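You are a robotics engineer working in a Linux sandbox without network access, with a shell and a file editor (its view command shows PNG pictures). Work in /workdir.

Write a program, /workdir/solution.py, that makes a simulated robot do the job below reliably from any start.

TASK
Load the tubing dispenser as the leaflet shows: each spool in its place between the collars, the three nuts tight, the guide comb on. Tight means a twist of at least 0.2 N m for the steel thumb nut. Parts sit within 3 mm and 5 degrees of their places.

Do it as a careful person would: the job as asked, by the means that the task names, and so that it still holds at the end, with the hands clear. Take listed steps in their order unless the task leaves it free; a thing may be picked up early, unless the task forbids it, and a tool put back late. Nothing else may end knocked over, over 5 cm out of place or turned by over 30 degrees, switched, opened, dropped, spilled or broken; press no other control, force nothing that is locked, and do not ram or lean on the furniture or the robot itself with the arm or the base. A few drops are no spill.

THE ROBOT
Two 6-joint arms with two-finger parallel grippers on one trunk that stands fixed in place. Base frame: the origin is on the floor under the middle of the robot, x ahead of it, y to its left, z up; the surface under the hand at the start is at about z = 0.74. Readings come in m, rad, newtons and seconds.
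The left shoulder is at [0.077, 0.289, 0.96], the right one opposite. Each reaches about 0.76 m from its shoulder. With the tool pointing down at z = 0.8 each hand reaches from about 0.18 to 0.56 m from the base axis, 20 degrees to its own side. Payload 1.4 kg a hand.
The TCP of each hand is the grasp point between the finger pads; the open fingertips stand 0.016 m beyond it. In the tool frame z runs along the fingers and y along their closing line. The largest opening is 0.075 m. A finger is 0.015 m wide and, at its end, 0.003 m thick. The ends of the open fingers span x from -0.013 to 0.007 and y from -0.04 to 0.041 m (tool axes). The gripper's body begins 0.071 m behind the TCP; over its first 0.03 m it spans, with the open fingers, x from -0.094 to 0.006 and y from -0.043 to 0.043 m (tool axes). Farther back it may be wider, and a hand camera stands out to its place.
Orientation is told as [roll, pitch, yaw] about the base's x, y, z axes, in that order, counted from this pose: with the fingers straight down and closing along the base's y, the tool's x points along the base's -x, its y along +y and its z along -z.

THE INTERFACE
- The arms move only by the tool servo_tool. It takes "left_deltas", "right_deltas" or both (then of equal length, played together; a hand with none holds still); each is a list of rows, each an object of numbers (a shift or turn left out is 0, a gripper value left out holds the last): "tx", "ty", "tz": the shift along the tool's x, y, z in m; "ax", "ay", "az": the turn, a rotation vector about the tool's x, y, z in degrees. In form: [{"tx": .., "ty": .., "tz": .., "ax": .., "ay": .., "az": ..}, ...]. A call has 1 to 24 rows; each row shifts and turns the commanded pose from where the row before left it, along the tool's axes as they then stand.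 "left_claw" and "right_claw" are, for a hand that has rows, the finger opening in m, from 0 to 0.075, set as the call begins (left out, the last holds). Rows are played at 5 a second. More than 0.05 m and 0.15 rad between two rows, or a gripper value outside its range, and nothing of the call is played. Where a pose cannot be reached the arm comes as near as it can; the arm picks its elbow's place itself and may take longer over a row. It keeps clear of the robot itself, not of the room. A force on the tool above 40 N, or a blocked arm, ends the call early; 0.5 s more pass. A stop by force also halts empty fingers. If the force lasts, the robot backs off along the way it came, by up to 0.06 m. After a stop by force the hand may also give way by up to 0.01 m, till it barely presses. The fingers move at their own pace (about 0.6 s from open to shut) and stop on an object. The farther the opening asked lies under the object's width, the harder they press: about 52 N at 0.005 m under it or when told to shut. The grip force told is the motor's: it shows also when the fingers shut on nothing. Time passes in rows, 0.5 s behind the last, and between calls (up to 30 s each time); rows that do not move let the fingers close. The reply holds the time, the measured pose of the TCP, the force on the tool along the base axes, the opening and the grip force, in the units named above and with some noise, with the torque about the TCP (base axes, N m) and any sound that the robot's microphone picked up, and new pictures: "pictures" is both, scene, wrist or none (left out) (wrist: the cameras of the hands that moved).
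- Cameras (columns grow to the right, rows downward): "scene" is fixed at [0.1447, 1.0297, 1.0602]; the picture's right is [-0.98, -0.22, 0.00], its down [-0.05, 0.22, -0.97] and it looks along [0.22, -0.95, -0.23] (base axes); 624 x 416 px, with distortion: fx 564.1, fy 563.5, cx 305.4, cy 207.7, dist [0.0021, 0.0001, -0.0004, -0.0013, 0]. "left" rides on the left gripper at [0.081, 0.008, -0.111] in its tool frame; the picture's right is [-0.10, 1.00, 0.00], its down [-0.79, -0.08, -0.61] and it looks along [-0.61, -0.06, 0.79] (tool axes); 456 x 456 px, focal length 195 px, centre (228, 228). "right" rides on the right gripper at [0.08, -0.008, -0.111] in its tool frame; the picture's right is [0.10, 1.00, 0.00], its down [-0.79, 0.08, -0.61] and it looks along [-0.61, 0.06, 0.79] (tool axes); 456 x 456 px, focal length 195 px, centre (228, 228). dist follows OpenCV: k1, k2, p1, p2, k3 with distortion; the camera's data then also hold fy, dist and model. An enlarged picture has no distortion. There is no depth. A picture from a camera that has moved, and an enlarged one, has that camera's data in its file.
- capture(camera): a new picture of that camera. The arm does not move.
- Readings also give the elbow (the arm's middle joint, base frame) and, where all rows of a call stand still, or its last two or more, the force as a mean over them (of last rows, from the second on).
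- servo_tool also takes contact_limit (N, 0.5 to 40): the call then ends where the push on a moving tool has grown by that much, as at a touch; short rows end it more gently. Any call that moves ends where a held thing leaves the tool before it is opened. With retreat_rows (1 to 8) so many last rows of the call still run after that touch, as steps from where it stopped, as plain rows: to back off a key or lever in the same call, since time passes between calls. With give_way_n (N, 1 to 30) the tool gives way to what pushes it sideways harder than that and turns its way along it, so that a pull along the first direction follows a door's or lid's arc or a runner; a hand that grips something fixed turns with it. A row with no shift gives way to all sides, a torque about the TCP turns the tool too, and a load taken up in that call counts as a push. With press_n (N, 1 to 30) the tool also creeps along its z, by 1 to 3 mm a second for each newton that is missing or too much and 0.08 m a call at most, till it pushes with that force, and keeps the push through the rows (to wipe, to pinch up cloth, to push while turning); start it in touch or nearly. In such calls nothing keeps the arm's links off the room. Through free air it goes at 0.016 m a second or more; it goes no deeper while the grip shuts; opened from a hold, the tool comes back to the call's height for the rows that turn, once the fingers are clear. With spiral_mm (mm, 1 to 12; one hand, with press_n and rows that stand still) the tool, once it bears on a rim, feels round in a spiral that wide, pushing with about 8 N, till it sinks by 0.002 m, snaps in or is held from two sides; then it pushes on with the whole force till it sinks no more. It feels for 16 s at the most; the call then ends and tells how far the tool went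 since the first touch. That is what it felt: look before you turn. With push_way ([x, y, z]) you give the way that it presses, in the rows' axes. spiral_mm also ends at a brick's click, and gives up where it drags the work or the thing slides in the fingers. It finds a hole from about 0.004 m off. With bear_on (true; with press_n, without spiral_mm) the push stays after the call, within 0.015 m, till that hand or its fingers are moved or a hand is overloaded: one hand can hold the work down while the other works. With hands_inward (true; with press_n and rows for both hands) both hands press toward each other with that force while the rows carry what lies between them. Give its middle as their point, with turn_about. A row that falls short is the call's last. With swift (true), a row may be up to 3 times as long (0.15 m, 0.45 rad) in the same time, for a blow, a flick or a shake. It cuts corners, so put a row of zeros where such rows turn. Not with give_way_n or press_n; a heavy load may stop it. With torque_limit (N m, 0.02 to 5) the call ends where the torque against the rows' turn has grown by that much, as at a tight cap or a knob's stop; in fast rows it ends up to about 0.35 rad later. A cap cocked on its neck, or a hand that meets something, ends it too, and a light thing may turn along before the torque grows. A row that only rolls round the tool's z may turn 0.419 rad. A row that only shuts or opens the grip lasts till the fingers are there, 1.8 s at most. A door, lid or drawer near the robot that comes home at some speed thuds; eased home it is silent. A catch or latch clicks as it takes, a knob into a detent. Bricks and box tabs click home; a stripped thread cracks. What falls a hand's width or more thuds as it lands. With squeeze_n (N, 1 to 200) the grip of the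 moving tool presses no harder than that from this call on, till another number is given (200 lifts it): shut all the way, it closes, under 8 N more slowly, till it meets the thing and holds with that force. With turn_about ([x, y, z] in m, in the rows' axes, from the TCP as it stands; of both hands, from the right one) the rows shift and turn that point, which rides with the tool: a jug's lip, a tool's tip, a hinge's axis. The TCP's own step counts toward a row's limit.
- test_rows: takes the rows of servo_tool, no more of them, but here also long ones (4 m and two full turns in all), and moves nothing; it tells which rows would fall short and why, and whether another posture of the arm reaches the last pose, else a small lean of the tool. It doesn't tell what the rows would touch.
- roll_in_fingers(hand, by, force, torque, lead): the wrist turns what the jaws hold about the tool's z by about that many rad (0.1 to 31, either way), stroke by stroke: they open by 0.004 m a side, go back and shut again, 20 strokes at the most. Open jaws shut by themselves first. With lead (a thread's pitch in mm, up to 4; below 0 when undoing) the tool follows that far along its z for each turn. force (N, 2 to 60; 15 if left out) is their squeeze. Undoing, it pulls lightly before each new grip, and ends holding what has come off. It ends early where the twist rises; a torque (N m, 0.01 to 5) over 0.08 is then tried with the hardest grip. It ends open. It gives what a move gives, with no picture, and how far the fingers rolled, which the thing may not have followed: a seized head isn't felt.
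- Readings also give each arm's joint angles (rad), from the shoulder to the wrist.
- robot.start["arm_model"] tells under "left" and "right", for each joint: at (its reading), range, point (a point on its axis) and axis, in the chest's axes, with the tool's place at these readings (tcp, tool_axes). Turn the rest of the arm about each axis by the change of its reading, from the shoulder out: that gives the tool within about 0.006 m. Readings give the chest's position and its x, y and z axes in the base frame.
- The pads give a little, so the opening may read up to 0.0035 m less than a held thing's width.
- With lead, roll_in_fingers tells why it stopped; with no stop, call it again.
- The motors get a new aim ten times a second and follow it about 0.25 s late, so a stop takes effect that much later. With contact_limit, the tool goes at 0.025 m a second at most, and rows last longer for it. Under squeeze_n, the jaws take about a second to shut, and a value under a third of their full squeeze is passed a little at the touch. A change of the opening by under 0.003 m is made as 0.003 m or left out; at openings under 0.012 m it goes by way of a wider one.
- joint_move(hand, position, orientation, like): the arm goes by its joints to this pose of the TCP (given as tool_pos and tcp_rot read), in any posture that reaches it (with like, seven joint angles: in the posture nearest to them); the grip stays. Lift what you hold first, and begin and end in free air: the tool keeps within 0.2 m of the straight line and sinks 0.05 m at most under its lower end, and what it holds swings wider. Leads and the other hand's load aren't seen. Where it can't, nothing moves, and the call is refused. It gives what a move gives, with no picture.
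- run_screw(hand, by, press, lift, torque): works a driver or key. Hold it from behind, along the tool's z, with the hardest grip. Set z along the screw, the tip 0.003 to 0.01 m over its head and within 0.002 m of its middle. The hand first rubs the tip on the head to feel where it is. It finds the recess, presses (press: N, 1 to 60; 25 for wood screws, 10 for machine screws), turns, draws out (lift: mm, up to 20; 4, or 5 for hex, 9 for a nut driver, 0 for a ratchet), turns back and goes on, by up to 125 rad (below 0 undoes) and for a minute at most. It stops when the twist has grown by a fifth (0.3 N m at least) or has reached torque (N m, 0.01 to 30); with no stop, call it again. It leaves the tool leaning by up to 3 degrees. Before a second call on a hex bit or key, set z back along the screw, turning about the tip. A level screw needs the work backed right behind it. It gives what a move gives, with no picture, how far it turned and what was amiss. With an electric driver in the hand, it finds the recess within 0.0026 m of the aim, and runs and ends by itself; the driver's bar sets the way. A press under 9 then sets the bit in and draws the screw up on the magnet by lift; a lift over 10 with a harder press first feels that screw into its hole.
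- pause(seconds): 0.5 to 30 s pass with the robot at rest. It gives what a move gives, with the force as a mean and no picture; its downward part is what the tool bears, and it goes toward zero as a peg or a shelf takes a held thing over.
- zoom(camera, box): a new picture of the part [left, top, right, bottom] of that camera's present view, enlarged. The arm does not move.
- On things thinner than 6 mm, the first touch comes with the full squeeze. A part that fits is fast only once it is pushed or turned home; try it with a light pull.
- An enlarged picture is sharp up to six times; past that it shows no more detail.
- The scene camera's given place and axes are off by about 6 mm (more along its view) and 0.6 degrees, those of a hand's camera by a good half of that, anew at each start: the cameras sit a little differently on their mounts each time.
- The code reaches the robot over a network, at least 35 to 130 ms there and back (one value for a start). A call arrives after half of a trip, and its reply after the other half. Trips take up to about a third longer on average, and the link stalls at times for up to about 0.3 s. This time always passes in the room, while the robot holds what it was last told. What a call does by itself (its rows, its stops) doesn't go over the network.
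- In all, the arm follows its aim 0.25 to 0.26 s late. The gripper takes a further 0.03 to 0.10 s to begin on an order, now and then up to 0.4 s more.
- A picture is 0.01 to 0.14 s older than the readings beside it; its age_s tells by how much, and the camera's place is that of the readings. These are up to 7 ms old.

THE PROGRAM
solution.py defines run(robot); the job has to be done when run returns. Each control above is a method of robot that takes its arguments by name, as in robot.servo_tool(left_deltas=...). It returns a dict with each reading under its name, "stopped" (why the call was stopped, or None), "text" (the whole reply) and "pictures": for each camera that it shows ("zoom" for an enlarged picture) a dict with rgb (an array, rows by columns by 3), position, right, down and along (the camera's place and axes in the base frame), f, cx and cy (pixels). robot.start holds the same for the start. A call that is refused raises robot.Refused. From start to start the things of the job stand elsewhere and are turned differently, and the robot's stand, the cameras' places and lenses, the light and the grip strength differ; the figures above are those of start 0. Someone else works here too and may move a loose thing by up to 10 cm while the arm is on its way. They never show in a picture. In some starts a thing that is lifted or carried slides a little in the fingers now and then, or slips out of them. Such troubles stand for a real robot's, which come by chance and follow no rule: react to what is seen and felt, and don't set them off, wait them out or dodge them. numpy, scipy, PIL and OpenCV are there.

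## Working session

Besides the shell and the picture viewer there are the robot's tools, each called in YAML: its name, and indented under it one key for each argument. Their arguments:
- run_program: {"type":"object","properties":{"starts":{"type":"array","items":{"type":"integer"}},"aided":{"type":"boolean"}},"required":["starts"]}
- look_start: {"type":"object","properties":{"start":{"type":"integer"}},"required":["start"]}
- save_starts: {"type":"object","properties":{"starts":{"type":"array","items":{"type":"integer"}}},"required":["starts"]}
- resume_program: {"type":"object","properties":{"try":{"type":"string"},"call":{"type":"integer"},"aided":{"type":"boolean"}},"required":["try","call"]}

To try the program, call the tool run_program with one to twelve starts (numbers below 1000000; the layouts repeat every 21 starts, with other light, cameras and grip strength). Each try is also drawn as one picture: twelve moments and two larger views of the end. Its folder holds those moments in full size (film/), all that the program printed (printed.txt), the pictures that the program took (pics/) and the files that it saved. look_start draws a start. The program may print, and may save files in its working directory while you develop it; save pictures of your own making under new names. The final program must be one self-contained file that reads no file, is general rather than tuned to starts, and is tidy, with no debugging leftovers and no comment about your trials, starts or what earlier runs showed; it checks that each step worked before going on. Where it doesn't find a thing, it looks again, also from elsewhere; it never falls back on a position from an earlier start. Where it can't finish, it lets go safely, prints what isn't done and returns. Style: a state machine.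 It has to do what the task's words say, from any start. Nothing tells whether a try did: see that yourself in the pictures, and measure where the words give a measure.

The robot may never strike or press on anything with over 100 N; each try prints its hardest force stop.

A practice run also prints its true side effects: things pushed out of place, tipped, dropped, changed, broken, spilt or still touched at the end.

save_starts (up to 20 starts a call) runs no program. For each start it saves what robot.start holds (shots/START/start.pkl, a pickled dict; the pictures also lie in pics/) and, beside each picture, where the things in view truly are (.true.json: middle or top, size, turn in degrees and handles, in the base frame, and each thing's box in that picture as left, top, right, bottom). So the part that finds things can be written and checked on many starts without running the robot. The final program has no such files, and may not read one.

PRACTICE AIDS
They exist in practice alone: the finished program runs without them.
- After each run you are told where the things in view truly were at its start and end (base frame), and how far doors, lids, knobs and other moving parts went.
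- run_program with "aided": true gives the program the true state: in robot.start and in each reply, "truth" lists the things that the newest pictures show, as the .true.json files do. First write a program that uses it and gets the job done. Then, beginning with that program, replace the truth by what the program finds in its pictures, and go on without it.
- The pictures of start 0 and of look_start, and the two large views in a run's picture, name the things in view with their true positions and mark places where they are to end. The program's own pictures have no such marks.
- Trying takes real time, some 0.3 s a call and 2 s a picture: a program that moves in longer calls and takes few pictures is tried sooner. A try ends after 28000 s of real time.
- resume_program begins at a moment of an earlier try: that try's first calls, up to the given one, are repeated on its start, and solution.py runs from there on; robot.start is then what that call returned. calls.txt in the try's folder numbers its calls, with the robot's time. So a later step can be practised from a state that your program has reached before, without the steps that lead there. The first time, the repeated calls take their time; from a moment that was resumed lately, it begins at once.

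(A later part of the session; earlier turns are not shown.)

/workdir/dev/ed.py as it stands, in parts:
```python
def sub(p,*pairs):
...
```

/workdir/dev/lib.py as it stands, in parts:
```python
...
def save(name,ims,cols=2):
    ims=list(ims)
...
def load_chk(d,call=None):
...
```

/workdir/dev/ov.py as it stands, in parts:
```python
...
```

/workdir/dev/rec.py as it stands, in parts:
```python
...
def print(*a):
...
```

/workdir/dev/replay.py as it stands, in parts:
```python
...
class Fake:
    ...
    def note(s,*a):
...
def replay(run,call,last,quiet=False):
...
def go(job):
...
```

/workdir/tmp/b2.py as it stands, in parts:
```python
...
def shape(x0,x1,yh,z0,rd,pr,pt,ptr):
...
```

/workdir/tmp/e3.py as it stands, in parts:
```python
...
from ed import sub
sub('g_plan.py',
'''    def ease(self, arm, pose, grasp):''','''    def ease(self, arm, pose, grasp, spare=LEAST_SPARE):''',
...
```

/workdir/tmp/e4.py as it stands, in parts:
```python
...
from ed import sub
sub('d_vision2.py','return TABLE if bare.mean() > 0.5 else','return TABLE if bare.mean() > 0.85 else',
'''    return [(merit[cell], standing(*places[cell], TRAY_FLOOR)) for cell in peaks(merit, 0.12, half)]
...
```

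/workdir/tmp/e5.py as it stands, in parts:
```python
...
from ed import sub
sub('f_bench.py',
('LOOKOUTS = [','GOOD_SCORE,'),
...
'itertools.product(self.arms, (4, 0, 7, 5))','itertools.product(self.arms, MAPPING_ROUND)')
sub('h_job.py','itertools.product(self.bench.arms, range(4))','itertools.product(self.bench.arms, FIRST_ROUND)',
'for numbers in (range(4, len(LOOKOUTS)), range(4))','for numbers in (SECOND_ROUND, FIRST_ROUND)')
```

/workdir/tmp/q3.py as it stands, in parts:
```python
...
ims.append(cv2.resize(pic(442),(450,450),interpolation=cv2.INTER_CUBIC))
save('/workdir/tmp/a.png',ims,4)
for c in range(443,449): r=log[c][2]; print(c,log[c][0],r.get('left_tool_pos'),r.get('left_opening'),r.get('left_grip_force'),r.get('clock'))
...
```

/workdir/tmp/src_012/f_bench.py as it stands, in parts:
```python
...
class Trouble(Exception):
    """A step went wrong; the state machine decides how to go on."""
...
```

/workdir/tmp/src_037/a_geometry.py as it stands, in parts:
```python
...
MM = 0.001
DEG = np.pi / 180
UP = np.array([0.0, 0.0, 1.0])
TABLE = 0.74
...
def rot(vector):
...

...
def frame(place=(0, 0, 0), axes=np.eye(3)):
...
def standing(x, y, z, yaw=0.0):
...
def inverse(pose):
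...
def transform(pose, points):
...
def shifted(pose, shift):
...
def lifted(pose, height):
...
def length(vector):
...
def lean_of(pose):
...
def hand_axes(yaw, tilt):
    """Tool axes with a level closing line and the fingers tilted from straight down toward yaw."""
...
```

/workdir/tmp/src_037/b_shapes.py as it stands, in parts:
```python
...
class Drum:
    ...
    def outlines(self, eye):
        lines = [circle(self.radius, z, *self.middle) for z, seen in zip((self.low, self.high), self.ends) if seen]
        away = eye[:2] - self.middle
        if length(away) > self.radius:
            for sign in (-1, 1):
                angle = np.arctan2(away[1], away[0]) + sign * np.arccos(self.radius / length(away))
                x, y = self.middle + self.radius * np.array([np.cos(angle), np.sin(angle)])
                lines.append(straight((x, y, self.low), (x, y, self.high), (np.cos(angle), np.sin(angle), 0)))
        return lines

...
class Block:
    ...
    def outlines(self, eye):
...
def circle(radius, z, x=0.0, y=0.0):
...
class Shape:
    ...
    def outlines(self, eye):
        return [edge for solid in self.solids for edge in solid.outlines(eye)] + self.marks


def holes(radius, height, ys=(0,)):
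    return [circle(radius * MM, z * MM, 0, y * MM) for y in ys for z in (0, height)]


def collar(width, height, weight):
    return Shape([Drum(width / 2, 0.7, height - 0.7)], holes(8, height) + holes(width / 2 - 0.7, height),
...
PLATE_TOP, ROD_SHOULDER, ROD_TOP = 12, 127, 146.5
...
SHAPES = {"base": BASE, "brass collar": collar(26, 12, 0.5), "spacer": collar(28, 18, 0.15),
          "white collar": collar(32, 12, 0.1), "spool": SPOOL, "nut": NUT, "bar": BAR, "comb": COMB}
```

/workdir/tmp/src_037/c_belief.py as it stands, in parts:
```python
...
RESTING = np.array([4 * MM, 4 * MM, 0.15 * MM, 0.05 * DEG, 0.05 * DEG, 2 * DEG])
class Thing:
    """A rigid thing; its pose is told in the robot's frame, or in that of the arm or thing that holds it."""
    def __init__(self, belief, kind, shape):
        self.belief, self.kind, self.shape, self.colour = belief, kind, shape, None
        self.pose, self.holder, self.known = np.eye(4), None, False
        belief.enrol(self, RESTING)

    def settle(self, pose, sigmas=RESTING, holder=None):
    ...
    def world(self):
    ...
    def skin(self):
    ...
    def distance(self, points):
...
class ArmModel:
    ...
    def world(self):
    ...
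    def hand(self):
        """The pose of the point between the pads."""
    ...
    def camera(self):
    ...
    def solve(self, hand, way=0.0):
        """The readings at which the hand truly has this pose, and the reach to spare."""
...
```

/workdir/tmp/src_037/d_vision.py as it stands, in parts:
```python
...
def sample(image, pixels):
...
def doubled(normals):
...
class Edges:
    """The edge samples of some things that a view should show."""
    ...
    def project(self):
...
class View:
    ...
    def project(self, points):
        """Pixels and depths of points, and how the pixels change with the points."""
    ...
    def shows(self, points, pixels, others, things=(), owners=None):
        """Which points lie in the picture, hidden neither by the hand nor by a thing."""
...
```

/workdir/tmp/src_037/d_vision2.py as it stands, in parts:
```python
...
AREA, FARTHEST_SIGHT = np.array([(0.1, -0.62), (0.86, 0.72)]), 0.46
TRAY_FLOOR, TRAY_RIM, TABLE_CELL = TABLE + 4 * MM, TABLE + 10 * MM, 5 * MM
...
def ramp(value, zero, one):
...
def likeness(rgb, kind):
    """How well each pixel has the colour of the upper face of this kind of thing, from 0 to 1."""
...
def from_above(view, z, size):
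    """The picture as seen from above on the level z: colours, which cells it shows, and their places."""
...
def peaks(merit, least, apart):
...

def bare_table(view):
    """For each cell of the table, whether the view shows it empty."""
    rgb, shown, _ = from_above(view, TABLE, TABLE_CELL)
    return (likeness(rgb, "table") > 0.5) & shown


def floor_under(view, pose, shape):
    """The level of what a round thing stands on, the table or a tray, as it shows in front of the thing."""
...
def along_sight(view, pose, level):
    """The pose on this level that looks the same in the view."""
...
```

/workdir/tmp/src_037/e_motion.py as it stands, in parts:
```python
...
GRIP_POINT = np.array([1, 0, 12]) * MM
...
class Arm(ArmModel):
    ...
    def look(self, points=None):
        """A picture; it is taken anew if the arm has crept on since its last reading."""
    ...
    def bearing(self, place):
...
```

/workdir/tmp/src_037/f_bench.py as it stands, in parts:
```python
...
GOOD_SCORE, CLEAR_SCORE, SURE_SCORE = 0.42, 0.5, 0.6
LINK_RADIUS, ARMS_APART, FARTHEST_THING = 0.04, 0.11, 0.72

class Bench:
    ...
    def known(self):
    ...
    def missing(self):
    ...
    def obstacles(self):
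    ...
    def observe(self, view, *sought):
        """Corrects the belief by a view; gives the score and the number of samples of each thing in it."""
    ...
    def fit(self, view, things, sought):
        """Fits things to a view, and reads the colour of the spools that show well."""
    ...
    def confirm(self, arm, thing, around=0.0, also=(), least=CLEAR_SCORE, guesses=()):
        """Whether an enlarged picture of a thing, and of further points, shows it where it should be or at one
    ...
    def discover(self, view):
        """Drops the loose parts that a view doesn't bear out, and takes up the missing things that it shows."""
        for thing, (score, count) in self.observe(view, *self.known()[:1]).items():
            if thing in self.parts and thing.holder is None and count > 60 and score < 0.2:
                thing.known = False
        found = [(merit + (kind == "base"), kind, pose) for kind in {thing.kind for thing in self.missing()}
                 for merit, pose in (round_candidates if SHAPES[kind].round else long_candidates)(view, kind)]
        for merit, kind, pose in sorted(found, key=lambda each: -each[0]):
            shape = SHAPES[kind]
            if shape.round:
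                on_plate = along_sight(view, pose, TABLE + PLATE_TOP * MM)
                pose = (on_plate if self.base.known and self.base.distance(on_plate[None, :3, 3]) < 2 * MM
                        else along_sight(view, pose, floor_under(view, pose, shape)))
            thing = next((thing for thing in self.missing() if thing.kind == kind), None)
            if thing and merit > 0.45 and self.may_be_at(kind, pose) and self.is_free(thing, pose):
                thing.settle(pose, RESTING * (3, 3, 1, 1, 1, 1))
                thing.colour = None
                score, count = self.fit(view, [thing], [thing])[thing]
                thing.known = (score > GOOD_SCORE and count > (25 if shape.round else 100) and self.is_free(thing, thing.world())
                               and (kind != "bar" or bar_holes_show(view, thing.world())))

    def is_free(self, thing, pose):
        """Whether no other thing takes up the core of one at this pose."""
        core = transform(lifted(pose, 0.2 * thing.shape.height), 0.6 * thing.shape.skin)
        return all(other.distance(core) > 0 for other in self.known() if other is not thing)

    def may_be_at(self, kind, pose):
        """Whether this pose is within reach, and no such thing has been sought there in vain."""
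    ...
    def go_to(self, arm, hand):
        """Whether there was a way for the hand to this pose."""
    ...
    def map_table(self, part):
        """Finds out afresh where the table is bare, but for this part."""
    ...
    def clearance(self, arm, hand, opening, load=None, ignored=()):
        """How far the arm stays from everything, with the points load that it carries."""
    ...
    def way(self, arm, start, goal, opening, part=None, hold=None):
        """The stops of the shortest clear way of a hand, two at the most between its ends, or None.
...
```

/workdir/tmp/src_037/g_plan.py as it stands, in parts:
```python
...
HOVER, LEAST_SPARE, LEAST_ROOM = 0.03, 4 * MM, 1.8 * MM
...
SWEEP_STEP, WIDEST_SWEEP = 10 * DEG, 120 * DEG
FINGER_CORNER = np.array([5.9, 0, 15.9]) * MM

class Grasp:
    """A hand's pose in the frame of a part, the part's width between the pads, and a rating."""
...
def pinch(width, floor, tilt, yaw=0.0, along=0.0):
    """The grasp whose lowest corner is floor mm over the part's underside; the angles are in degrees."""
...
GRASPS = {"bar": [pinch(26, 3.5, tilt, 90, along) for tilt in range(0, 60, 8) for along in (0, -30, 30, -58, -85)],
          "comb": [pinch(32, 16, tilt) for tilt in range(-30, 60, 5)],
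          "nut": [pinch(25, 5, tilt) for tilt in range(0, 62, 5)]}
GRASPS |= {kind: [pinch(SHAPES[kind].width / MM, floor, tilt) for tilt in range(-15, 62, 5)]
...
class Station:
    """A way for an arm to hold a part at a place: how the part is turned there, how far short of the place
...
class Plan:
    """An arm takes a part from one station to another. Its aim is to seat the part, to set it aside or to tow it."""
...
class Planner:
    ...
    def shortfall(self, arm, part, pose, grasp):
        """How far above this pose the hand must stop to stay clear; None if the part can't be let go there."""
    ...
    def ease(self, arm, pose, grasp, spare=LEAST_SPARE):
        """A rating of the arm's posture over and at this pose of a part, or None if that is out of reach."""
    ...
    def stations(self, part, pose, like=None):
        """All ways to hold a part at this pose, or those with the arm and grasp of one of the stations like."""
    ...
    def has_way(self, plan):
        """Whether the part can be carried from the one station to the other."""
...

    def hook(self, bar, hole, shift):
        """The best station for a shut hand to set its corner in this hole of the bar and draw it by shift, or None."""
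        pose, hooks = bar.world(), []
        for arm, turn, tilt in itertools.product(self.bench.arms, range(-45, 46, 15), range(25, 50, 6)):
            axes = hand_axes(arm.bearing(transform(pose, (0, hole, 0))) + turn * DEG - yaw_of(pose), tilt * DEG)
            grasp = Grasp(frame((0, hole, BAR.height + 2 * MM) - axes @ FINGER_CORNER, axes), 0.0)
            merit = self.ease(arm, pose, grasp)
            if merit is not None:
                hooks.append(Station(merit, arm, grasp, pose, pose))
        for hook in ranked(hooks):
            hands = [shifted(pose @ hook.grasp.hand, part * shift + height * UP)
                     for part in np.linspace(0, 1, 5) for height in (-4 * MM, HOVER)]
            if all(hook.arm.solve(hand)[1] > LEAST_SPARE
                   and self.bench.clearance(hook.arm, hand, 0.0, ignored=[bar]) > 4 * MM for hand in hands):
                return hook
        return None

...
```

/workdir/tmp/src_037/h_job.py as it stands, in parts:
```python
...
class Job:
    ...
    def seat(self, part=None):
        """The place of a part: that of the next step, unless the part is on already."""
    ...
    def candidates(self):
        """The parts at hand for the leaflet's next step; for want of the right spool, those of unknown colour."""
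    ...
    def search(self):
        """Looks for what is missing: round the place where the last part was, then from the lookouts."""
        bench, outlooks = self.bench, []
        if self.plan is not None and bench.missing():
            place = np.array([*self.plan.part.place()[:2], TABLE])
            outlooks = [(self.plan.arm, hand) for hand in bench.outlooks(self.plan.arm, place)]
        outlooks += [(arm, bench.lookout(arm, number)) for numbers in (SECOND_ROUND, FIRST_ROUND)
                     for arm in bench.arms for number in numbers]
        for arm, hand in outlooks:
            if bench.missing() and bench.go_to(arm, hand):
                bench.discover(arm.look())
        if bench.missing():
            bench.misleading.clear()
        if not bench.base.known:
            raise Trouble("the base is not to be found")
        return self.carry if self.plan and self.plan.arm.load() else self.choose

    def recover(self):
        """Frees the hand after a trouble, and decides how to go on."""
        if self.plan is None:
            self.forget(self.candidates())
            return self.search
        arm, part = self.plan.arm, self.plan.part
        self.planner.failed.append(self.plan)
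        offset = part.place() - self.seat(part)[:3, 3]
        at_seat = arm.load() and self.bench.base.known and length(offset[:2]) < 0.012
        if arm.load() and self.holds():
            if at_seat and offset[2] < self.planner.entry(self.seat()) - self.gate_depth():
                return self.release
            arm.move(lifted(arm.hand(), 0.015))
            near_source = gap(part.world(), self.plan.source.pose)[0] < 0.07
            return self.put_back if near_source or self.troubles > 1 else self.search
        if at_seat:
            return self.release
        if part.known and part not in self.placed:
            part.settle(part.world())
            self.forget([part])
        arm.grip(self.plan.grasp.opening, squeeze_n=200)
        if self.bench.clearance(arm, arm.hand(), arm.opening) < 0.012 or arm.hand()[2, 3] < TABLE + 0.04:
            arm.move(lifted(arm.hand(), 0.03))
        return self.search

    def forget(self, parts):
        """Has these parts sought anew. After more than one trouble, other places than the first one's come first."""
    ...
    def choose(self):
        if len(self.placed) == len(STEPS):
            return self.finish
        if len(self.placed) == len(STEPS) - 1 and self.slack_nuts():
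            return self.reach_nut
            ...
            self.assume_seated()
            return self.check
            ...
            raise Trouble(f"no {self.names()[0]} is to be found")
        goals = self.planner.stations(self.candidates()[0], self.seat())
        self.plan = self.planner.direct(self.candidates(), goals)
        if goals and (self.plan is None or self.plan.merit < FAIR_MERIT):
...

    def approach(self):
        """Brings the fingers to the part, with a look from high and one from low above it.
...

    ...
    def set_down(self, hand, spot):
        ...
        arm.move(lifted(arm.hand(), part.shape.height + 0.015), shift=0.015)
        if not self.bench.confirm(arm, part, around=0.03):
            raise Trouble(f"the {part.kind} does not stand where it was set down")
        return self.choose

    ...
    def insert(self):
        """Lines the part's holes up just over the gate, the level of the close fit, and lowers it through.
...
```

```bash
cd /workdir && cat > tmp/q5.py <<'E'
import sys; sys.path.insert(0,'/workdir/dev')
from replay import *
job=load_chk('/workdir/runs/037_start100',489)
B=job.bench
for p in B.parts: p.known=False
B.base.pose=standing(2,0,TABLE)
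arm=B.arms[1]
for (x,y) in ((0.28,0.0),(0.3,0.15),(0.36,0.1),(0.4,0.25),(0.45,0.1),(0.52,0.16),(0.58,0.2),(0.64,0.2)):
    p=np.array([x,y,TABLE+0.012]); out=[]
    for turn in (0,30,60,90,120,150,180,-150,-120,-90,-60,-30):
        ok=[]
        for t in range(-90,91,5):
            ax=hand_axes(arm.bearing(p)+turn*DEG,t*DEG); h=frame(p-ax@GRIP_POINT,ax)
            if min(arm.solve(h)[1],arm.solve(lifted(h,0.03))[1])>LEAST_SPARE and B.clearance(arm,h,0.046)>LEAST_ROOM: ok.append(t)
        out.append('%d:%s'%(turn,(ok[0],ok[-1]) if ok else '-'))
    print((x,y),' '.join(out))
E
python3 tmp/q5.py
```

```text
(0.28, 0.0) 0:(-25, 50) 30:(-25, 0) 60:(-30, 0) 90:(-30, 5) 120:(-30, 0) 150:- 180:- -150:- -120:(0, 5) -90:(5, 50) -60:(-30, 50) -30:(-25, 50)
(0.3, 0.15) 0:(-30, 15) 30:(-30, 10) 60:(-30, 10) 90:(-30, 40) 120:(-30, 5) 150:- 180:- -150:- -120:(-10, 10) -90:(-30, 45) -60:(-30, 50) -30:(-30, 50)
(0.36, 0.1) 0:(-25, 50) 30:(-30, 50) 60:(-30, 50) 90:(-30, 45) 120:(-30, 0) 150:- 180:- -150:- -120:(-30, 5) -90:(-30, 50) -60:(-30, 50) -30:(-30, 50)
(0.4, 0.25) 0:(-30, 50) 30:(-30, 50) 60:(-30, 50) 90:(-30, 45) 120:(-30, 0) 150:- 180:- -150:- -120:(-30, 5) -90:(-30, 50) -60:(-30, 50) -30:(-30, 50)
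(0.45, 0.1) 0:(-10, 50) 30:(-15, 50) 60:(-25, 50) 90:(-30, 50) 120:(-30, 0) 150:- 180:- -150:- -120:(-30, 5) -90:(-30, 50) -60:(-25, 50) -30:(-15, 50)
(0.52, 0.16) 0:(0, 50) 30:(0, 50) 60:(-10, 50) 90:(-30, 50) 120:(-30, 0) 150:- 180:- -150:- -120:(-30, 5) -90:(-30, 50) -60:(-10, 50) -30:(0, 50)
(0.58, 0.2) 0:(10, 50) 30:(10, 50) 60:(10, 50) 90:(0, 20) 120:(-30, -5) 150:- 180:- -150:- -120:(-30, 5) -90:(-5, 25) -60:(10, 50) -30:(10, 50)
(0.64, 0.2) 0:(25, 50) 30:(25, 50) 60:(40, 50) 90:- 120:(-30, -20) 150:- 180:- -150:- -120:(-30, -20) -90:- -60:(40, 50) -30:(25, 50)
```

```bash
cd /workdir && cat > tmp/e1.py <<'E'
import sys; sys.path.insert(0,'/workdir/dev')
from ed import sub
sub('b_shapes.py',
'''        lines = [circle(self.radius, z, *self.middle) for z, seen in zip((self.low, self.high), self.ends) if seen]
''','''        ends = self.ends[0] or eye[2] < self.low, self.ends[1]
        lines = [circle(self.radius, z, *self.middle) for z, seen in zip((self.low, self.high), ends) if seen]
''',
'''        return [edge for solid in self.solids for edge in solid.outlines(eye)] + self.marks
''','''        return [edge for solid in self.solids for edge in solid.outlines(eye)] + self.marks

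    def resting(self, place, axes):
        """The pose with these axes in which a round thing rests on the level of place, with its middle over it."""
        cos, sin = axes[2, 2], length(axes[:2, 2])
        lowest = min(z * cos - drum.radius * sin for drum in self.solids for z in (drum.low, drum.high))
        return frame(place - (*axes[:2, 2] * self.height / 2, lowest * bool(sin or cos < 0)), axes)
''')
sub('c_belief.py',
'''        self.pose, self.holder, self.known = np.eye(4), None, False
''','''        self.pose, self.holder, self.known, self.fallen = np.eye(4), None, False, False
''')
sub('d_vision2.py',
'''def bare_table(view):''','''def odd_places(view, shape, others):
    """Poses at which something of about this size, and none of the others, stands out from the ground."""
    size = 2.5 * MM
    rgb, shown, places = from_above(view, TRAY_FLOOR, size)
    ground, side = np.insert(places[shown], 2, TRAY_FLOOR, axis=1), int(shape.width / size) | 1
    shown[shown] = view.shows(ground, view.project(ground)[0], others)
    shown &= np.linalg.norm(places - view.arm.camera()[:2, 3], axis=2) < FARTHEST_SIGHT
    contrast = np.linalg.norm(rgb.astype(float) - cv2.medianBlur(rgb, 3 * side), axis=2)
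    merit = cv2.GaussianBlur(ramp(contrast, 15, 50) * shown, (0, 0), side / 3)
    middles = [along_sight(view, standing(*places[cell], TRAY_FLOOR), TRAY_FLOOR + 0.7 * shape.reach) for cell in peaks(merit, 0.3, side)]
    return [lifted(middle, -0.7 * shape.reach) for middle in middles]


def likeliest_lie(view, thing, place, others):
    """The pose of a round thing near this place, upright or not, in which its edges lie best on the picture's."""
    ticks = np.linspace(-0.8, 0.8, 21) * thing.shape.reach
    shifts, rated = np.array(list(itertools.product(ticks, ticks, [0]))), []
    field = cv2.GaussianBlur(view.field, (0, 0), 0.04 * thing.shape.reach * view.f / view.project(place[None])[1][0])
    leans = (48, 90, 180) if thing.kind == "nut" else (90,)
    for lean, heading in [(0, 0), *itertools.product(leans, range(0, 360, 12))]:
        thing.pose = thing.shape.resting(place, rot(UP * heading * DEG) @ rot((0, lean * DEG, 0)))
        edges = Edges(view, [thing], others)
        if len(edges.rows) > 20:
            found = sample(field, edges.pixels + (shifts @ edges.slopes.mean(0).T)[:, None])
            merits = np.einsum("gni,ni->g", found, doubled(edges.normals)) / (len(edges.rows) + 20)
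            rated.append((merits.max(), shifted(thing.pose, shifts[merits.argmax()])))
    return max(rated, key=lambda each: each[0], default=(0, frame(place)))[1]


def bare_table(view):''')
sub('f_bench.py',
'''            shape = SHAPES[kind]
            if shape.round:
                on_plate = along_sight(view, pose, TABLE + PLATE_TOP * MM)
                pose = (on_plate if self.base.known and self.base.distance(on_plate[None, :3, 3]) < 2 * MM
                        else along_sight(view, pose, floor_under(view, pose, shape)))
''','''            shape = SHAPES[kind]
            pose = self.grounded(view, pose, shape) if shape.round else pose
''',
'''    def is_free(self, thing, pose):''','''    def seek_fallen(self, view, thing):
        """Takes a close look at the odd places of a view, for a round thing that may lie in any way."""
        others = [other for other in self.obstacles() if other is not self.base]
        for pose in odd_places(view, thing.shape, others)[:4]:
            pose = self.grounded(view, pose, thing.shape)
            if not thing.known and self.may_be_at(thing.kind, pose) and self.is_free(thing, pose):
                close = view.arm.look(transform(pose, 2 * thing.shape.skin))
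                pose = likeliest_lie(close, thing, pose[:3, 3], self.obstacles())
                thing.settle(pose, RESTING + np.sin(lean_of(pose)) * TUMBLED)
                score, count = self.fit(close, [thing], [thing])[thing]
                thing.known = score > SURE_SCORE and count > 25 and self.is_free(thing, thing.world())
                REC.note("   lie", thing.known, thing.place() / MM, lean_of(thing.world()) / DEG)

    def grounded(self, view, pose, shape):
        """The pose of a round thing on the plate, a tray or the table that looks like this one in the view."""
        on_plate = along_sight(view, pose, TABLE + PLATE_TOP * MM)
        if self.base.known and self.base.distance(on_plate[None, :3, 3]) < 2 * MM:
            return on_plate
        return along_sight(view, pose, floor_under(view, pose, shape))

    def is_free(self, thing, pose):''',
'''        core = transform(lifted(pose, 0.2 * thing.shape.height), 0.6 * thing.shape.skin)
''','''        core = transform(pose, 0.6 * thing.shape.skin + 0.2 * thing.shape.height * UP)
''',
'''LINK_RADIUS, ARMS''','''TUMBLED = np.array([0, 0, 2 * MM, 3 * DEG, 3 * DEG, 4 * DEG])
LINK_RADIUS, ARMS''')
sub('g_plan.py',
'''          "comb": [pinch(32, 16, tilt) for tilt in range(-30, 60, 5)],
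''','''          "comb": [pinch(32, 16, tilt) for tilt in range(-30, 60, 5)] + [pinch(16, 3.5, tilt, 90) for tilt in range(0, 40, 8)],
''',
'''    def hook(self, bar, hole, shift):''','''    def as_it_lies(self, arm, part, pose, grasp):
        """The station that holds a part at just this pose with this grasp, or None."""
        merit = self.ease(arm, pose, grasp)
        return Station(merit, arm, grasp, pose, pose) if merit is not None and self.shortfall(arm, part, pose, grasp) == 0 else None

    def righting(self, part):
        """A plan that sets a toppled part down as nearly upright as one grasp can turn it, or None."""
        pose, spots, turns = part.world(), self.spots(part)[:120:4], []
        middle = transform(pose, UP * part.shape.height / 2)
        middle[2] = max(middle[2], part.skin()[:, 2].min() + 10 * MM)
        yaws = np.arctan2(pose[1, 2], pose[0, 2]) + np.arange(0, 360, 30 if lean_of(pose) > 160 * DEG else 180) * DEG
        for arm, yaw, tilt in itertools.product(self.bench.arms, yaws, RIGHTING_TILTS):
            axes = hand_axes(yaw, tilt)
            grasp = Grasp(inverse(pose) @ frame(middle - axes @ GRIP_POINT, axes), GRASPS[part.kind][0].width)
            source = self.as_it_lies(arm, part, pose, grasp)
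            for end in RIGHTING_TILTS if source else ():
                axes = hand_axes(0, end) @ grasp.hand[:3, :3].T
                turns.append((lean_of(axes) - 0.2 * source.merit, source, axes))
        for (_, source, axes), spot in itertools.product(sorted(turns, key=lambda turn: turn[0])[:12], spots):
            place = spot[:3, 3] + 4 * MM * UP
            goal = self.as_it_lies(source.arm, part, part.shape.resting(place, rot(UP * source.arm.bearing(place)) @ axes), source.grasp)
            if goal and self.has_way(plan := Plan(part, source, goal, "aside")):
                return plan
        return None

    def hook(self, bar, hole, shift):''',
'''FINGER_CORNER = ''','''RIGHTING_TILTS, UPRIGHT = np.arange(-30, 51, 10) * DEG, 15 * DEG
FINGER_CORNER = ''')
sub('h_job.py',
'''            if bench.missing() and bench.go_to(arm, hand):
                bench.discover(arm.look())
''','''            if bench.missing() and bench.go_to(arm, hand):
                view = arm.look()
                bench.observe(view, *bench.known()[:1])
                for part in bench.missing():
                    if part.fallen and part.shape.round:
                        bench.seek_fallen(view, part)
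                bench.discover(view)
''',
'''            part.settle(part.world())
            self.forget([part])
''','''            part.settle(part.world())
            part.fallen = True
            self.forget([part])
''',
'''        goals = self.planner.stations(self.candidates()[0], self.seat())
''','''        if any(lean_of(part.world()) > UPRIGHT for part in self.candidates()):
            return self.choose_righting
        goals = self.planner.stations(self.candidates()[0], self.seat())
''',
'''    def approach(self):''','''    def choose_righting(self):
        part = max(self.candidates(), key=lambda each: lean_of(each.world()))
        self.bench.map_table(part)
        self.plan = self.planner.righting(part)
        if self.plan is None:
            raise Trouble(f"the toppled {part.kind} is out of reach")
        return self.approach

    def approach(self):''',
'''        if not self.bench.confirm(arm, part, around=0.03):
            raise Trouble(f"the {part.kind} does not stand where it was set down")
''','''        if lean_of(self.plan.source.pose) > UPRIGHT:
            part.known = False
            return self.search
        if not self.bench.confirm(arm, part, around=0.03):
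            raise Trouble(f"the {part.kind} does not stand where it was set down")
''')
E
python3 tmp/e1.py && cat > tmp/q6.py <<'E'
import sys; sys.path.insert(0,'/workdir/dev')
from replay import *
run='037_start100'
ims=[]
job,f=replay(run,447,449,True)
B=job.bench
for p in B.parts+[B.base]: p.fallen=False
log=f.log
import lib
def seek(view,thing):
    others=[o for o in B.obstacles() if o is not B.base]
    t=time.time(); ps=odd_places(view,thing.shape,others); im=view.rgb.copy()
    for i,p in enumerate(ps):
        u,v=view.project(p[None,:3,3]+UP*0.009)[0][0]; cv2.circle(im,(int(u),int(v)),12,(0,255,255),1); cv2.putText(im,str(i),(int(u)+12,int(v)),0,0.5,(255,255,0),1)
    print(f.k,[p[:2,3] for p in ps],time.time()-t); ims.append(im)
B.seek_fallen=seek
f.last=488
try: go(job)
except AssertionError as e: print(e)
save('/workdir/tmp/a.png',ims[:12],4)
E
python3 tmp/q6.py
```

```text
450 [array([0.77, 0.19]), array([0.51, 0.22]), array([ 0.66, -0.08]), array([0.52, 0.14]), array([0.76, 0.25]), array([ 0.42, -0.21]), array([ 0.52, -0.09]), array([ 0.45, -0.2 ]), array([ 0.54, -0.15]), array([ 0.49, -0.18])] 0.2009890079498291
452 [array([ 0.54, -0.12]), array([ 0.33, -0.24]), array([0.62, 0.05]), array([0.52, 0.14]), array([0.61, 0.14]), array([0.33, 0.07]), array([ 0.51, -0.07]), array([ 0.3 , -0.02]), array([ 0.38, -0.24]), array([ 0.33, -0.01])] 0.1900331974029541
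454 [array([0.51, 0.22]), array([0.46, 0.23]), array([ 0.41, -0.04]), array([0.72, 0.34]), array([0.7 , 0.26]), array([ 0.57, -0.12]), array([0.41, 0.08]), array([0.64, 0.07]), array([0.52, 0.14]), array([0.59, 0.24])] 0.176438570022583
457 [array([0.28, 0.17]), array([ 0.32, -0.26]), array([ 0.57, -0.13]), array([0.29, 0.31]), array([ 0.37, -0.25]), array([ 0.52, -0.1 ]), array([ 0.32, -0.11]), array([ 0.32, -0.17]), array([ 0.56, -0.08]), array([ 0.51, -0.05])] 0.28168678283691406
459 [array([0.51, 0.21]), array([0.58, 0.08]), array([ 0.58, -0.01]), array([ 0.56, -0.13]), array([0.7 , 0.08]), array([ 0.7 , -0.32]), array([0.53, 0.14]), array([ 0.52, -0.1 ]), array([0.64, 0.02]), array([ 0.57, -0.09])] 0.29155921936035156
461 [array([ 0.56, -0.14]), array([ 0.7 , -0.32]), array([ 0.53, -0.11]), array([ 0.62, -0.57]), array([ 0.58, -0.09]), array([ 0.7 , -0.57]), array([ 0.66, -0.22]), array([ 0.54, -0.41]), array([ 0.59, -0.21])] 0.25046634674072266
464 [array([0.51, 0.22]), array([0.45, 0.24]), array([ 0.28, -0.12]), array([ 0.31, -0.13]), array([0.52, 0.14]), array([0.64, 0.06]), array([0.43, 0.29]), array([0.61, 0.24]), array([0.18, 0.08]), array([0.61, 0.14])] 0.2821526527404785
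466 [array([0.8 , 0.28]), array([0.77, 0.32]), array([0.8, 0.2]), array([0.77, 0.25]), array([0.73, 0.33]), array([0.77, 0.18]), array([0.73, 0.4 ]), array([0.78, 0.13]), array([0.8, 0.1]), array([0.75, 0.41])] 0.29442572593688965
468 [array([0.81, 0.33]), array([0.8 , 0.27]), array([0.81, 0.19]), array([0.76, 0.47]), array([0.76, 0.31]), array([0.73, 0.35]), array([0.77, 0.17]), array([0.77, 0.25]), array([0.78, 0.41]), array([0.8 , 0.49])] 0.252791166305542
471 [array([0.45, 0.23]), array([0.3 , 0.14]), array([0.31, 0.02]), array([0.31, 0.07]), array([ 0.33, -0.27]), array([0.3 , 0.27]), array([ 0.37, -0.25]), array([0.64, 0.  ]), array([ 0.56, -0.14]), array([ 0.57, -0.  ])] 0.4118993282318115
473 [array([0.51, 0.22]), array([0.46, 0.23]), array([ 0.57, -0.13]), array([0.53, 0.14]), array([ 0.7 , -0.31]), array([0.32, 0.25]), array([0.32, 0.28]), array([0.33, 0.2 ]), array([0.64, 0.  ]), array([0.71, 0.04])] 0.36801910400390625
475 [array([ 0.57, -0.14]), array([ 0.58, -0.  ]), array([ 0.7 , -0.32]), array([ 0.53, -0.11]), array([ 0.57, -0.57]), array([ 0.47, -0.44]), array([ 0.57, -0.09]), array([ 0.73, -0.57]), array([ 0.51, -0.57]), array([ 0.69, -0.57])] 0.30132031440734863
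477 [array([ 0.32, -0.09]), array([ 0.57, -0.14]), array([ 0.58, -0.  ]), array([ 0.7 , -0.32]), array([ 0.35, -0.57]), array([ 0.52, -0.11]), array([ 0.46, -0.44]), array([ 0.32, -0.4 ]), array([ 0.37, -0.26]), array([ 0.46, -0.58])] 0.31462883949279785
479 [array([ 0.31, -0.44]), array([0.3 , 0.01]), array([ 0.32, -0.24]), array([0.27, 0.02]), array([ 0.46, -0.43]), array([ 0.35, -0.57]), array([ 0.34, -0.27]), array([ 0.38, -0.26]), array([ 0.25, -0.41]), array([ 0.32, -0.3 ])] 0.3260037899017334
481 [array([0.51, 0.22]), array([0.45, 0.24]), array([0.32, 0.2 ]), array([ 0.32, -0.06]), array([0.52, 0.14]), array([ 0.29, -0.08]), array([ 0.64, -0.05]), array([0.64, 0.05]), array([ 0.38, -0.24]), array([ 0.59, -0.03])] 0.41022372245788574
483 [array([0.51, 0.22]), array([ 0.56, -0.12]), array([0.73, 0.3 ]), array([0.71, 0.27]), array([ 0.58, -0.03]), array([0.62, 0.06]), array([0.52, 0.14]), array([0.61, 0.14]), array([0.75, 0.14]), array([ 0.52, -0.09])] 0.3412494659423828
485 [array([0.8 , 0.27]), array([0.8 , 0.32]), array([0.77, 0.32]), array([0.76, 0.47]), array([0.73, 0.35]), array([0.73, 0.37]), array([0.77, 0.25]), array([0.77, 0.17]), array([0.79, 0.41]), array([0.61, 0.15])] 0.3204195499420166
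487 [array([0.31, 0.47]), array([0.31, 0.42]), array([0.61, 0.15]), array([0.51, 0.23]), array([0.6 , 0.44]), array([0.72, 0.35]), array([0.45, 0.25]), array([0.52, 0.15]), array([0.43, 0.41]), array([0.7 , 0.28])] 0.3775808811187744
```

View /workdir/tmp/a.png

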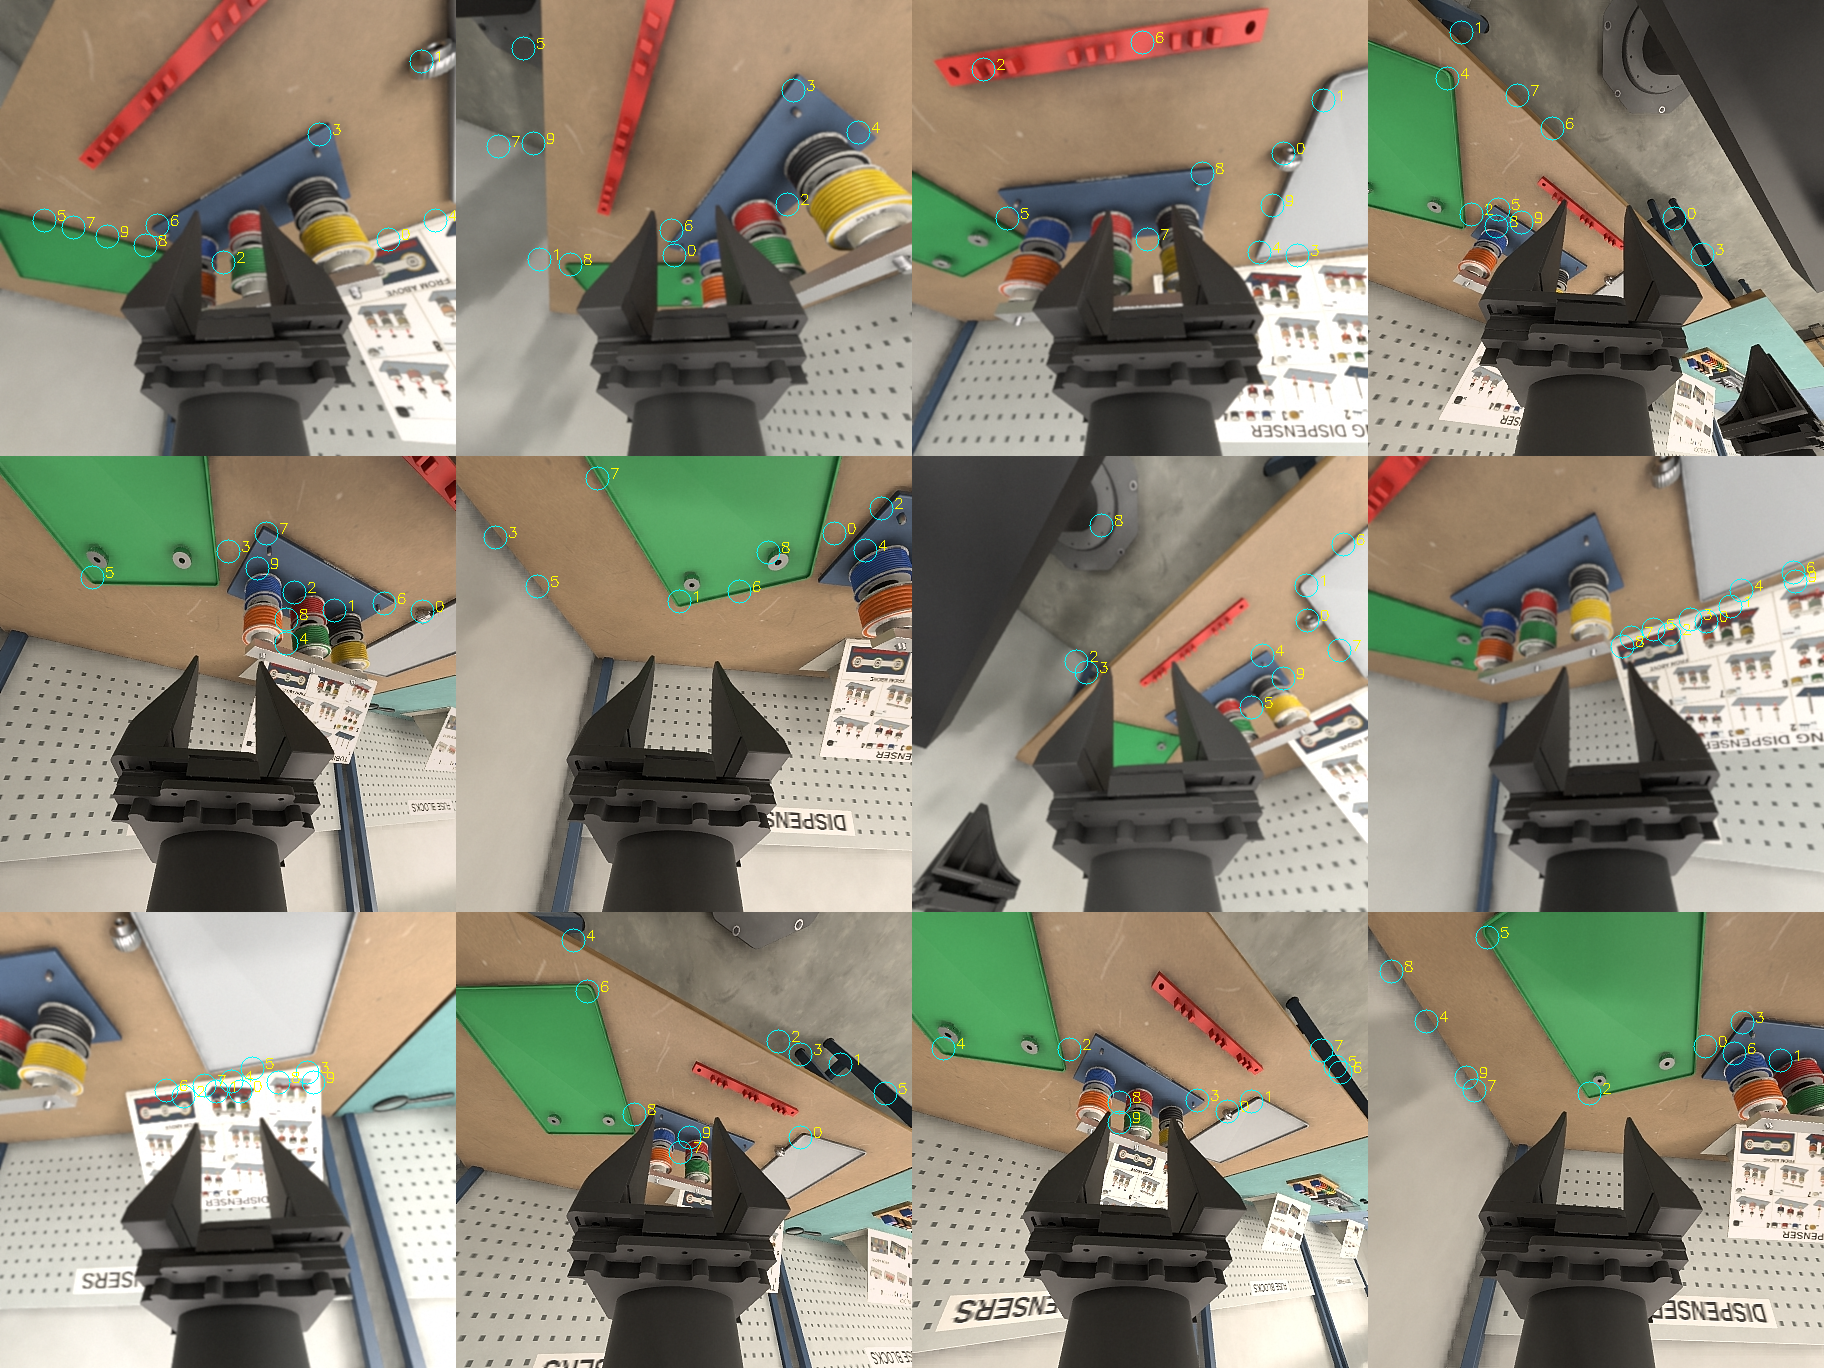

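```bash
cd /workdir && cat > tmp/e2.py <<'E'
import sys; sys.path.insert(0,'/workdir/dev')
from ed import sub
sub('f_bench.py',
('''        for pose in odd_places(view, thing.shape, others)[:4]:''','''    def grounded('''),
'''        poses = [self.grounded(view, pose, thing.shape) for pose in odd_places(view, thing.shape, others)]
        for pose in [pose for pose in poses if self.may_be_at(thing.kind, pose) and self.is_free(thing, pose)][:3]:
            close = view.arm.look(transform(pose, 2 * thing.shape.skin))
            pose = likeliest_lie(close, thing, pose[:3, 3], self.obstacles())
            thing.settle(pose, RESTING + np.sin(lean_of(pose)) * TUMBLED)
            score, count = self.fit(close, [thing], [thing])[thing]
            thing.known = score > SURE_SCORE and count > 25 and self.is_free(thing, thing.world())
            REC.note("   lie", thing.known, thing.place() / MM, lean_of(thing.world()) / DEG)
            if thing.known:
                return

''')
sub('d_vision2.py','''ramp(contrast, 15, 50) * shown,''','''ramp(contrast, 15, 50) * (1 - 0.5 * likeness(rgb, "table")) * shown,''')
E
python3 tmp/e2.py; python3 dev/res.py 037_start100 447; cat > dev/x2.py <<'E'
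Thing.fallen=False
STOP=lambda job: len(job.placed)>=19 or (job.state.__name__=='choose' and job.plan.part.fallen and job.plan.part in job.placed)
E
dev/build.sh dev/rec.py dev/x.py dev/r.py dev/x2.py
```

```text
447 ('recover', 16)
2139 solution.py
```

resume_program:
  try: "037_start100"
  call: 447
  aided: true

```text
start 100: the program ran to its end; ended at 852 s after 89 calls; force stops 0; side effects: none; picture: runs/038_start100/film.png
truly, at the start (base frame, m): brass foot collar middle [0.437, -0.273, 0.75], turned -64.0 degrees; brass foot collar middle [0.464, -0.329, 0.75], turned -64.0 degrees; brass foot collar middle [0.491, -0.384, 0.75], turned -64.0 degrees; black tubing spool middle [0.577, 0.39, 0.762], turned -13.0 degrees; red tubing spool middle [0.5, 0.292, 0.762], turned -173.0 degrees; blue tubing spool middle [0.664, 0.4, 0.762], turned 27.0 degrees; black spacer middle [0.492, -0.246, 0.753], turned -64.0 degrees; black spacer middle [0.52, -0.301, 0.753], turned -64.0 degrees; black spacer middle [0.547, -0.357, 0.753], turned -64.0 degrees; yellow tubing spool middle [0.675, 0.313, 0.762], turned -93.0 degrees; green tubing spool middle [0.49, 0.38, 0.762], turned -53.0 degrees; orange tubing spool middle [0.587, 0.303, 0.762], turned -133.0 degrees; white brake collar middle [0.548, -0.219, 0.75], turned -64.0 degrees; white brake collar middle [0.575, -0.274, 0.75], turned -64.0 degrees; white brake collar middle [0.602, -0.33, 0.75], turned -64.0 degrees; top bar middle [0.47, 0.024, 0.746], turned -96.0 degrees
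truly, at the end (base frame, m): brass foot collar middle [0.59, 0.108, 0.758], turned -43.0 degrees; brass foot collar middle [0.59, 0.02, 0.758], turned -36.0 degrees; brass foot collar middle [0.59, -0.068, 0.758], turned -29.0 degrees; black tubing spool middle [0.59, 0.108, 0.782], turned -44.0 degrees; red tubing spool middle [0.59, 0.02, 0.782], turned 161.0 degrees; blue tubing spool middle [0.59, -0.068, 0.782], turned 3.0 degrees; black spacer middle [0.59, 0.108, 0.809], turned -31.0 degrees; black spacer middle [0.59, -0.068, 0.809], turned -44.0 degrees; black spacer middle [0.589, 0.02, 0.809], turned -29.0 degrees; yellow tubing spool middle [0.59, 0.108, 0.836], turned -114.0 degrees; green tubing spool middle [0.59, 0.02, 0.836], turned -91.0 degrees; orange tubing spool middle [0.589, -0.068, 0.836], turned -169.0 degrees; white brake collar middle [0.59, 0.108, 0.86], turned -29.0 degrees; white brake collar middle [0.59, 0.02, 0.86], turned -36.0 degrees; white brake collar middle [0.59, -0.068, 0.86], turned -45.0 degrees; top bar middle [0.59, 0.021, 0.873], turned -90.0 degrees
Step 17: the nut is not where it was.
Step 17: the nut is not where it was.
Step 17: the toppled nut is out of reach.
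Traceback (most recent call last):
  File "solution.py", line 2127, in run
    while job.state is not None and not STOP(job):
                                        ~~~~^^^^^
  File "solution.py", line 2139, in <lambda>
    STOP=lambda job: len(job.placed)>=19 or (job.state.__name__=='choose' and job.plan.part.fallen and job.plan.part in job.placed)
                                                                              ^^^^^^^^^^^^^
AttributeError: 'NoneType' object has no attribute 'part'

placed 16 tight 0 calls 536 real 197 s
```

```bash
cd /workdir && cut -c1-170 runs/038_start100/notes.txt | grep -v "   way" | head -90
```

```text
[447] == recover 16
[448] == search 16
[450]    fit base 0.75/179 | spool 0.28/13 spool 0.34/47 comb 0.24/259
[451]    fit nut 0.29/61 | 
[451]    lie False [525.6 134.5 764.5] 90.01
[452]    fit nut 0.71/80 | 
[452]    lie True [784.9 246.5 757.7] 95.71
[452]    fit base 0.78/179 | spool 0.36/13 spool 0.34/47 nut 0.05/80 comb 0.21/259
[454]    fit base 0.69/197 | comb 0.18/265
[455]    fit nut 0.11/65 | 
[455]    lie False [ 330.1 -244.8  756.5] 90.00
[456]    fit nut 0.18/21 | 
[456]    lie False [617.   52.3 764.5] 90.00
[457]    fit nut 0.15/84 | 
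[457]    lie False [304.9 -12.  749.9] 47.82
[457]    fit base 0.69/196 | comb 0.20/265
[457]    fit comb 0.34/263 | 
[459]    fit base 0.81/193 | nut 0.28/63 nut 0.35/61
[460]    fit nut 0.65/72 | 
[460]    lie True [449.5 218.5 744.8] 51.89
[460]    fit base 0.82/193 | spool 0.41/73 nut 0.32/63
[460]    fit comb 0.64/317 | 
[460] == choose 16
[460] == choose_righting 16
[463]    fit  | 
[465]    fit  | 
[467]    fit base 0.86/79 | 
[469]    fit base 0.82/206 | white 0.38/21
[472]    fit base 0.65/152 | spool 0.38/211 white 0.00/6 nut 0.15/63
[474]    fit  | white 0.29/20
[476]    fit base 0.76/118 | spool 0.42/41
[478]    fit base 0.66/260 | white 0.22/21 white 0.35/34
[478] == approach 16 nut left tilt 32 merit 0.87 aside [24.  6.] lean 2 -0.70
[481]    fit  | 
[481]    fit  | 
[481]    confirm nut [ 0. -3.]
[481] PRINT Step 17: the nut is not where it was.
[481] == recover 16
[482] == search 16
[484]    fit base 0.64/180 | brass 0.27/11 spool 0.17/11 space 0.33/3 spool 0.25/36
[485]    fit nut 0.57/79 | 
[485]    lie False [676.1 440.1 749.7] 45.51
[486]    fit nut 0.25/103 | 
[486]    lie False [746.1 439.2 745.9] 47.99
[487]    fit nut 0.77/71 | 
[487]    lie True [463.8 251.2 756.5] 87.92
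[487]    fit base 0.64/180 | brass 0.27/11 spool 0.16/12 space 0.33/3 spool 0.28/36
[487] == choose 16
[487] == choose_righting 16
[490]    fit  | 
[492]    fit  | bar 0.25/4
[494]    fit base 0.83/114 | 
[496]    fit base 0.78/212 | 
[499]    fit base 0.64/153 | white 0.00/10 nut 0.07/63
[501]    fit  | white 0.25/20
[503]    fit base 0.74/119 | spool 0.39/48
[505]    fit base 0.64/261 | spool 0.41/234 spool 0.36/199 white 0.39/25 white 0.26/23
[505] == approach 16 nut left tilt 68 merit 0.93 aside [33.8  0.2] lean 18 0.00
[508]    fit  | 
[508]    fit  | 
[508]    confirm nut [ 0. -3.]
[508] PRINT Step 17: the nut is not where it was.
[508] == recover 16
[509] == search 16
[511]    fit base 0.47/153 | brass 0.00/12 brass 0.20/5 spool 0.33/41 spool 0.41/110 space 0.00/1 spool 0.38/128 white 0.27/14 bar 0.06/33 nut 0.20/24
[512]    fit nut 0.60/78 | 
[512]    lie True [677.5 440.4 749.7] 49.22
[512]    fit base 0.47/154 | brass 0.00/12 brass 0.20/5 spool 0.32/42 spool 0.41/109 spool 0.38/128 white 0.20/14 bar 0.06/33 nut 0.16/24
[512] == choose 16
[512] == choose_righting 16
[515]    fit  | 
[517]    fit  | 
[519]    fit base 0.82/105 | 
[521]    fit base 0.78/198 | 
[524]    fit base 0.69/128 | spool 0.26/26 white 0.28/9
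[526]    fit  | white 0.30/20
[528]    fit base 0.72/118 | spool 0.40/41 nut 0.33/63
[530]    fit base 0.65/261 | spool 0.41/233 spool 0.34/198 white 0.38/30 white 0.39/23
[530] PRINT Step 17: the toppled nut is out of reach.
[530] == recover 16
[530] == search 16
[533]    fit  | 
[534]    fit nut 0.67/78 | 
[534]    lie True [260.7 187.5 757.9] 90.10
[534]    fit  | 
[534]    fit nut 0.96/61 | 
[536]    fit base 0.75/258 | white 0.35/21
[536]    fit base 0.75/258 | white 0.35/21
[536]    fit nut 0.90/61 | 
[536] PRINT Traceback (most recent call last):
```

```bash
cd /workdir && python3 dev/ov.py 038_start100 451 452 460 485 486 487 512 534
```

```text
(no output)
```

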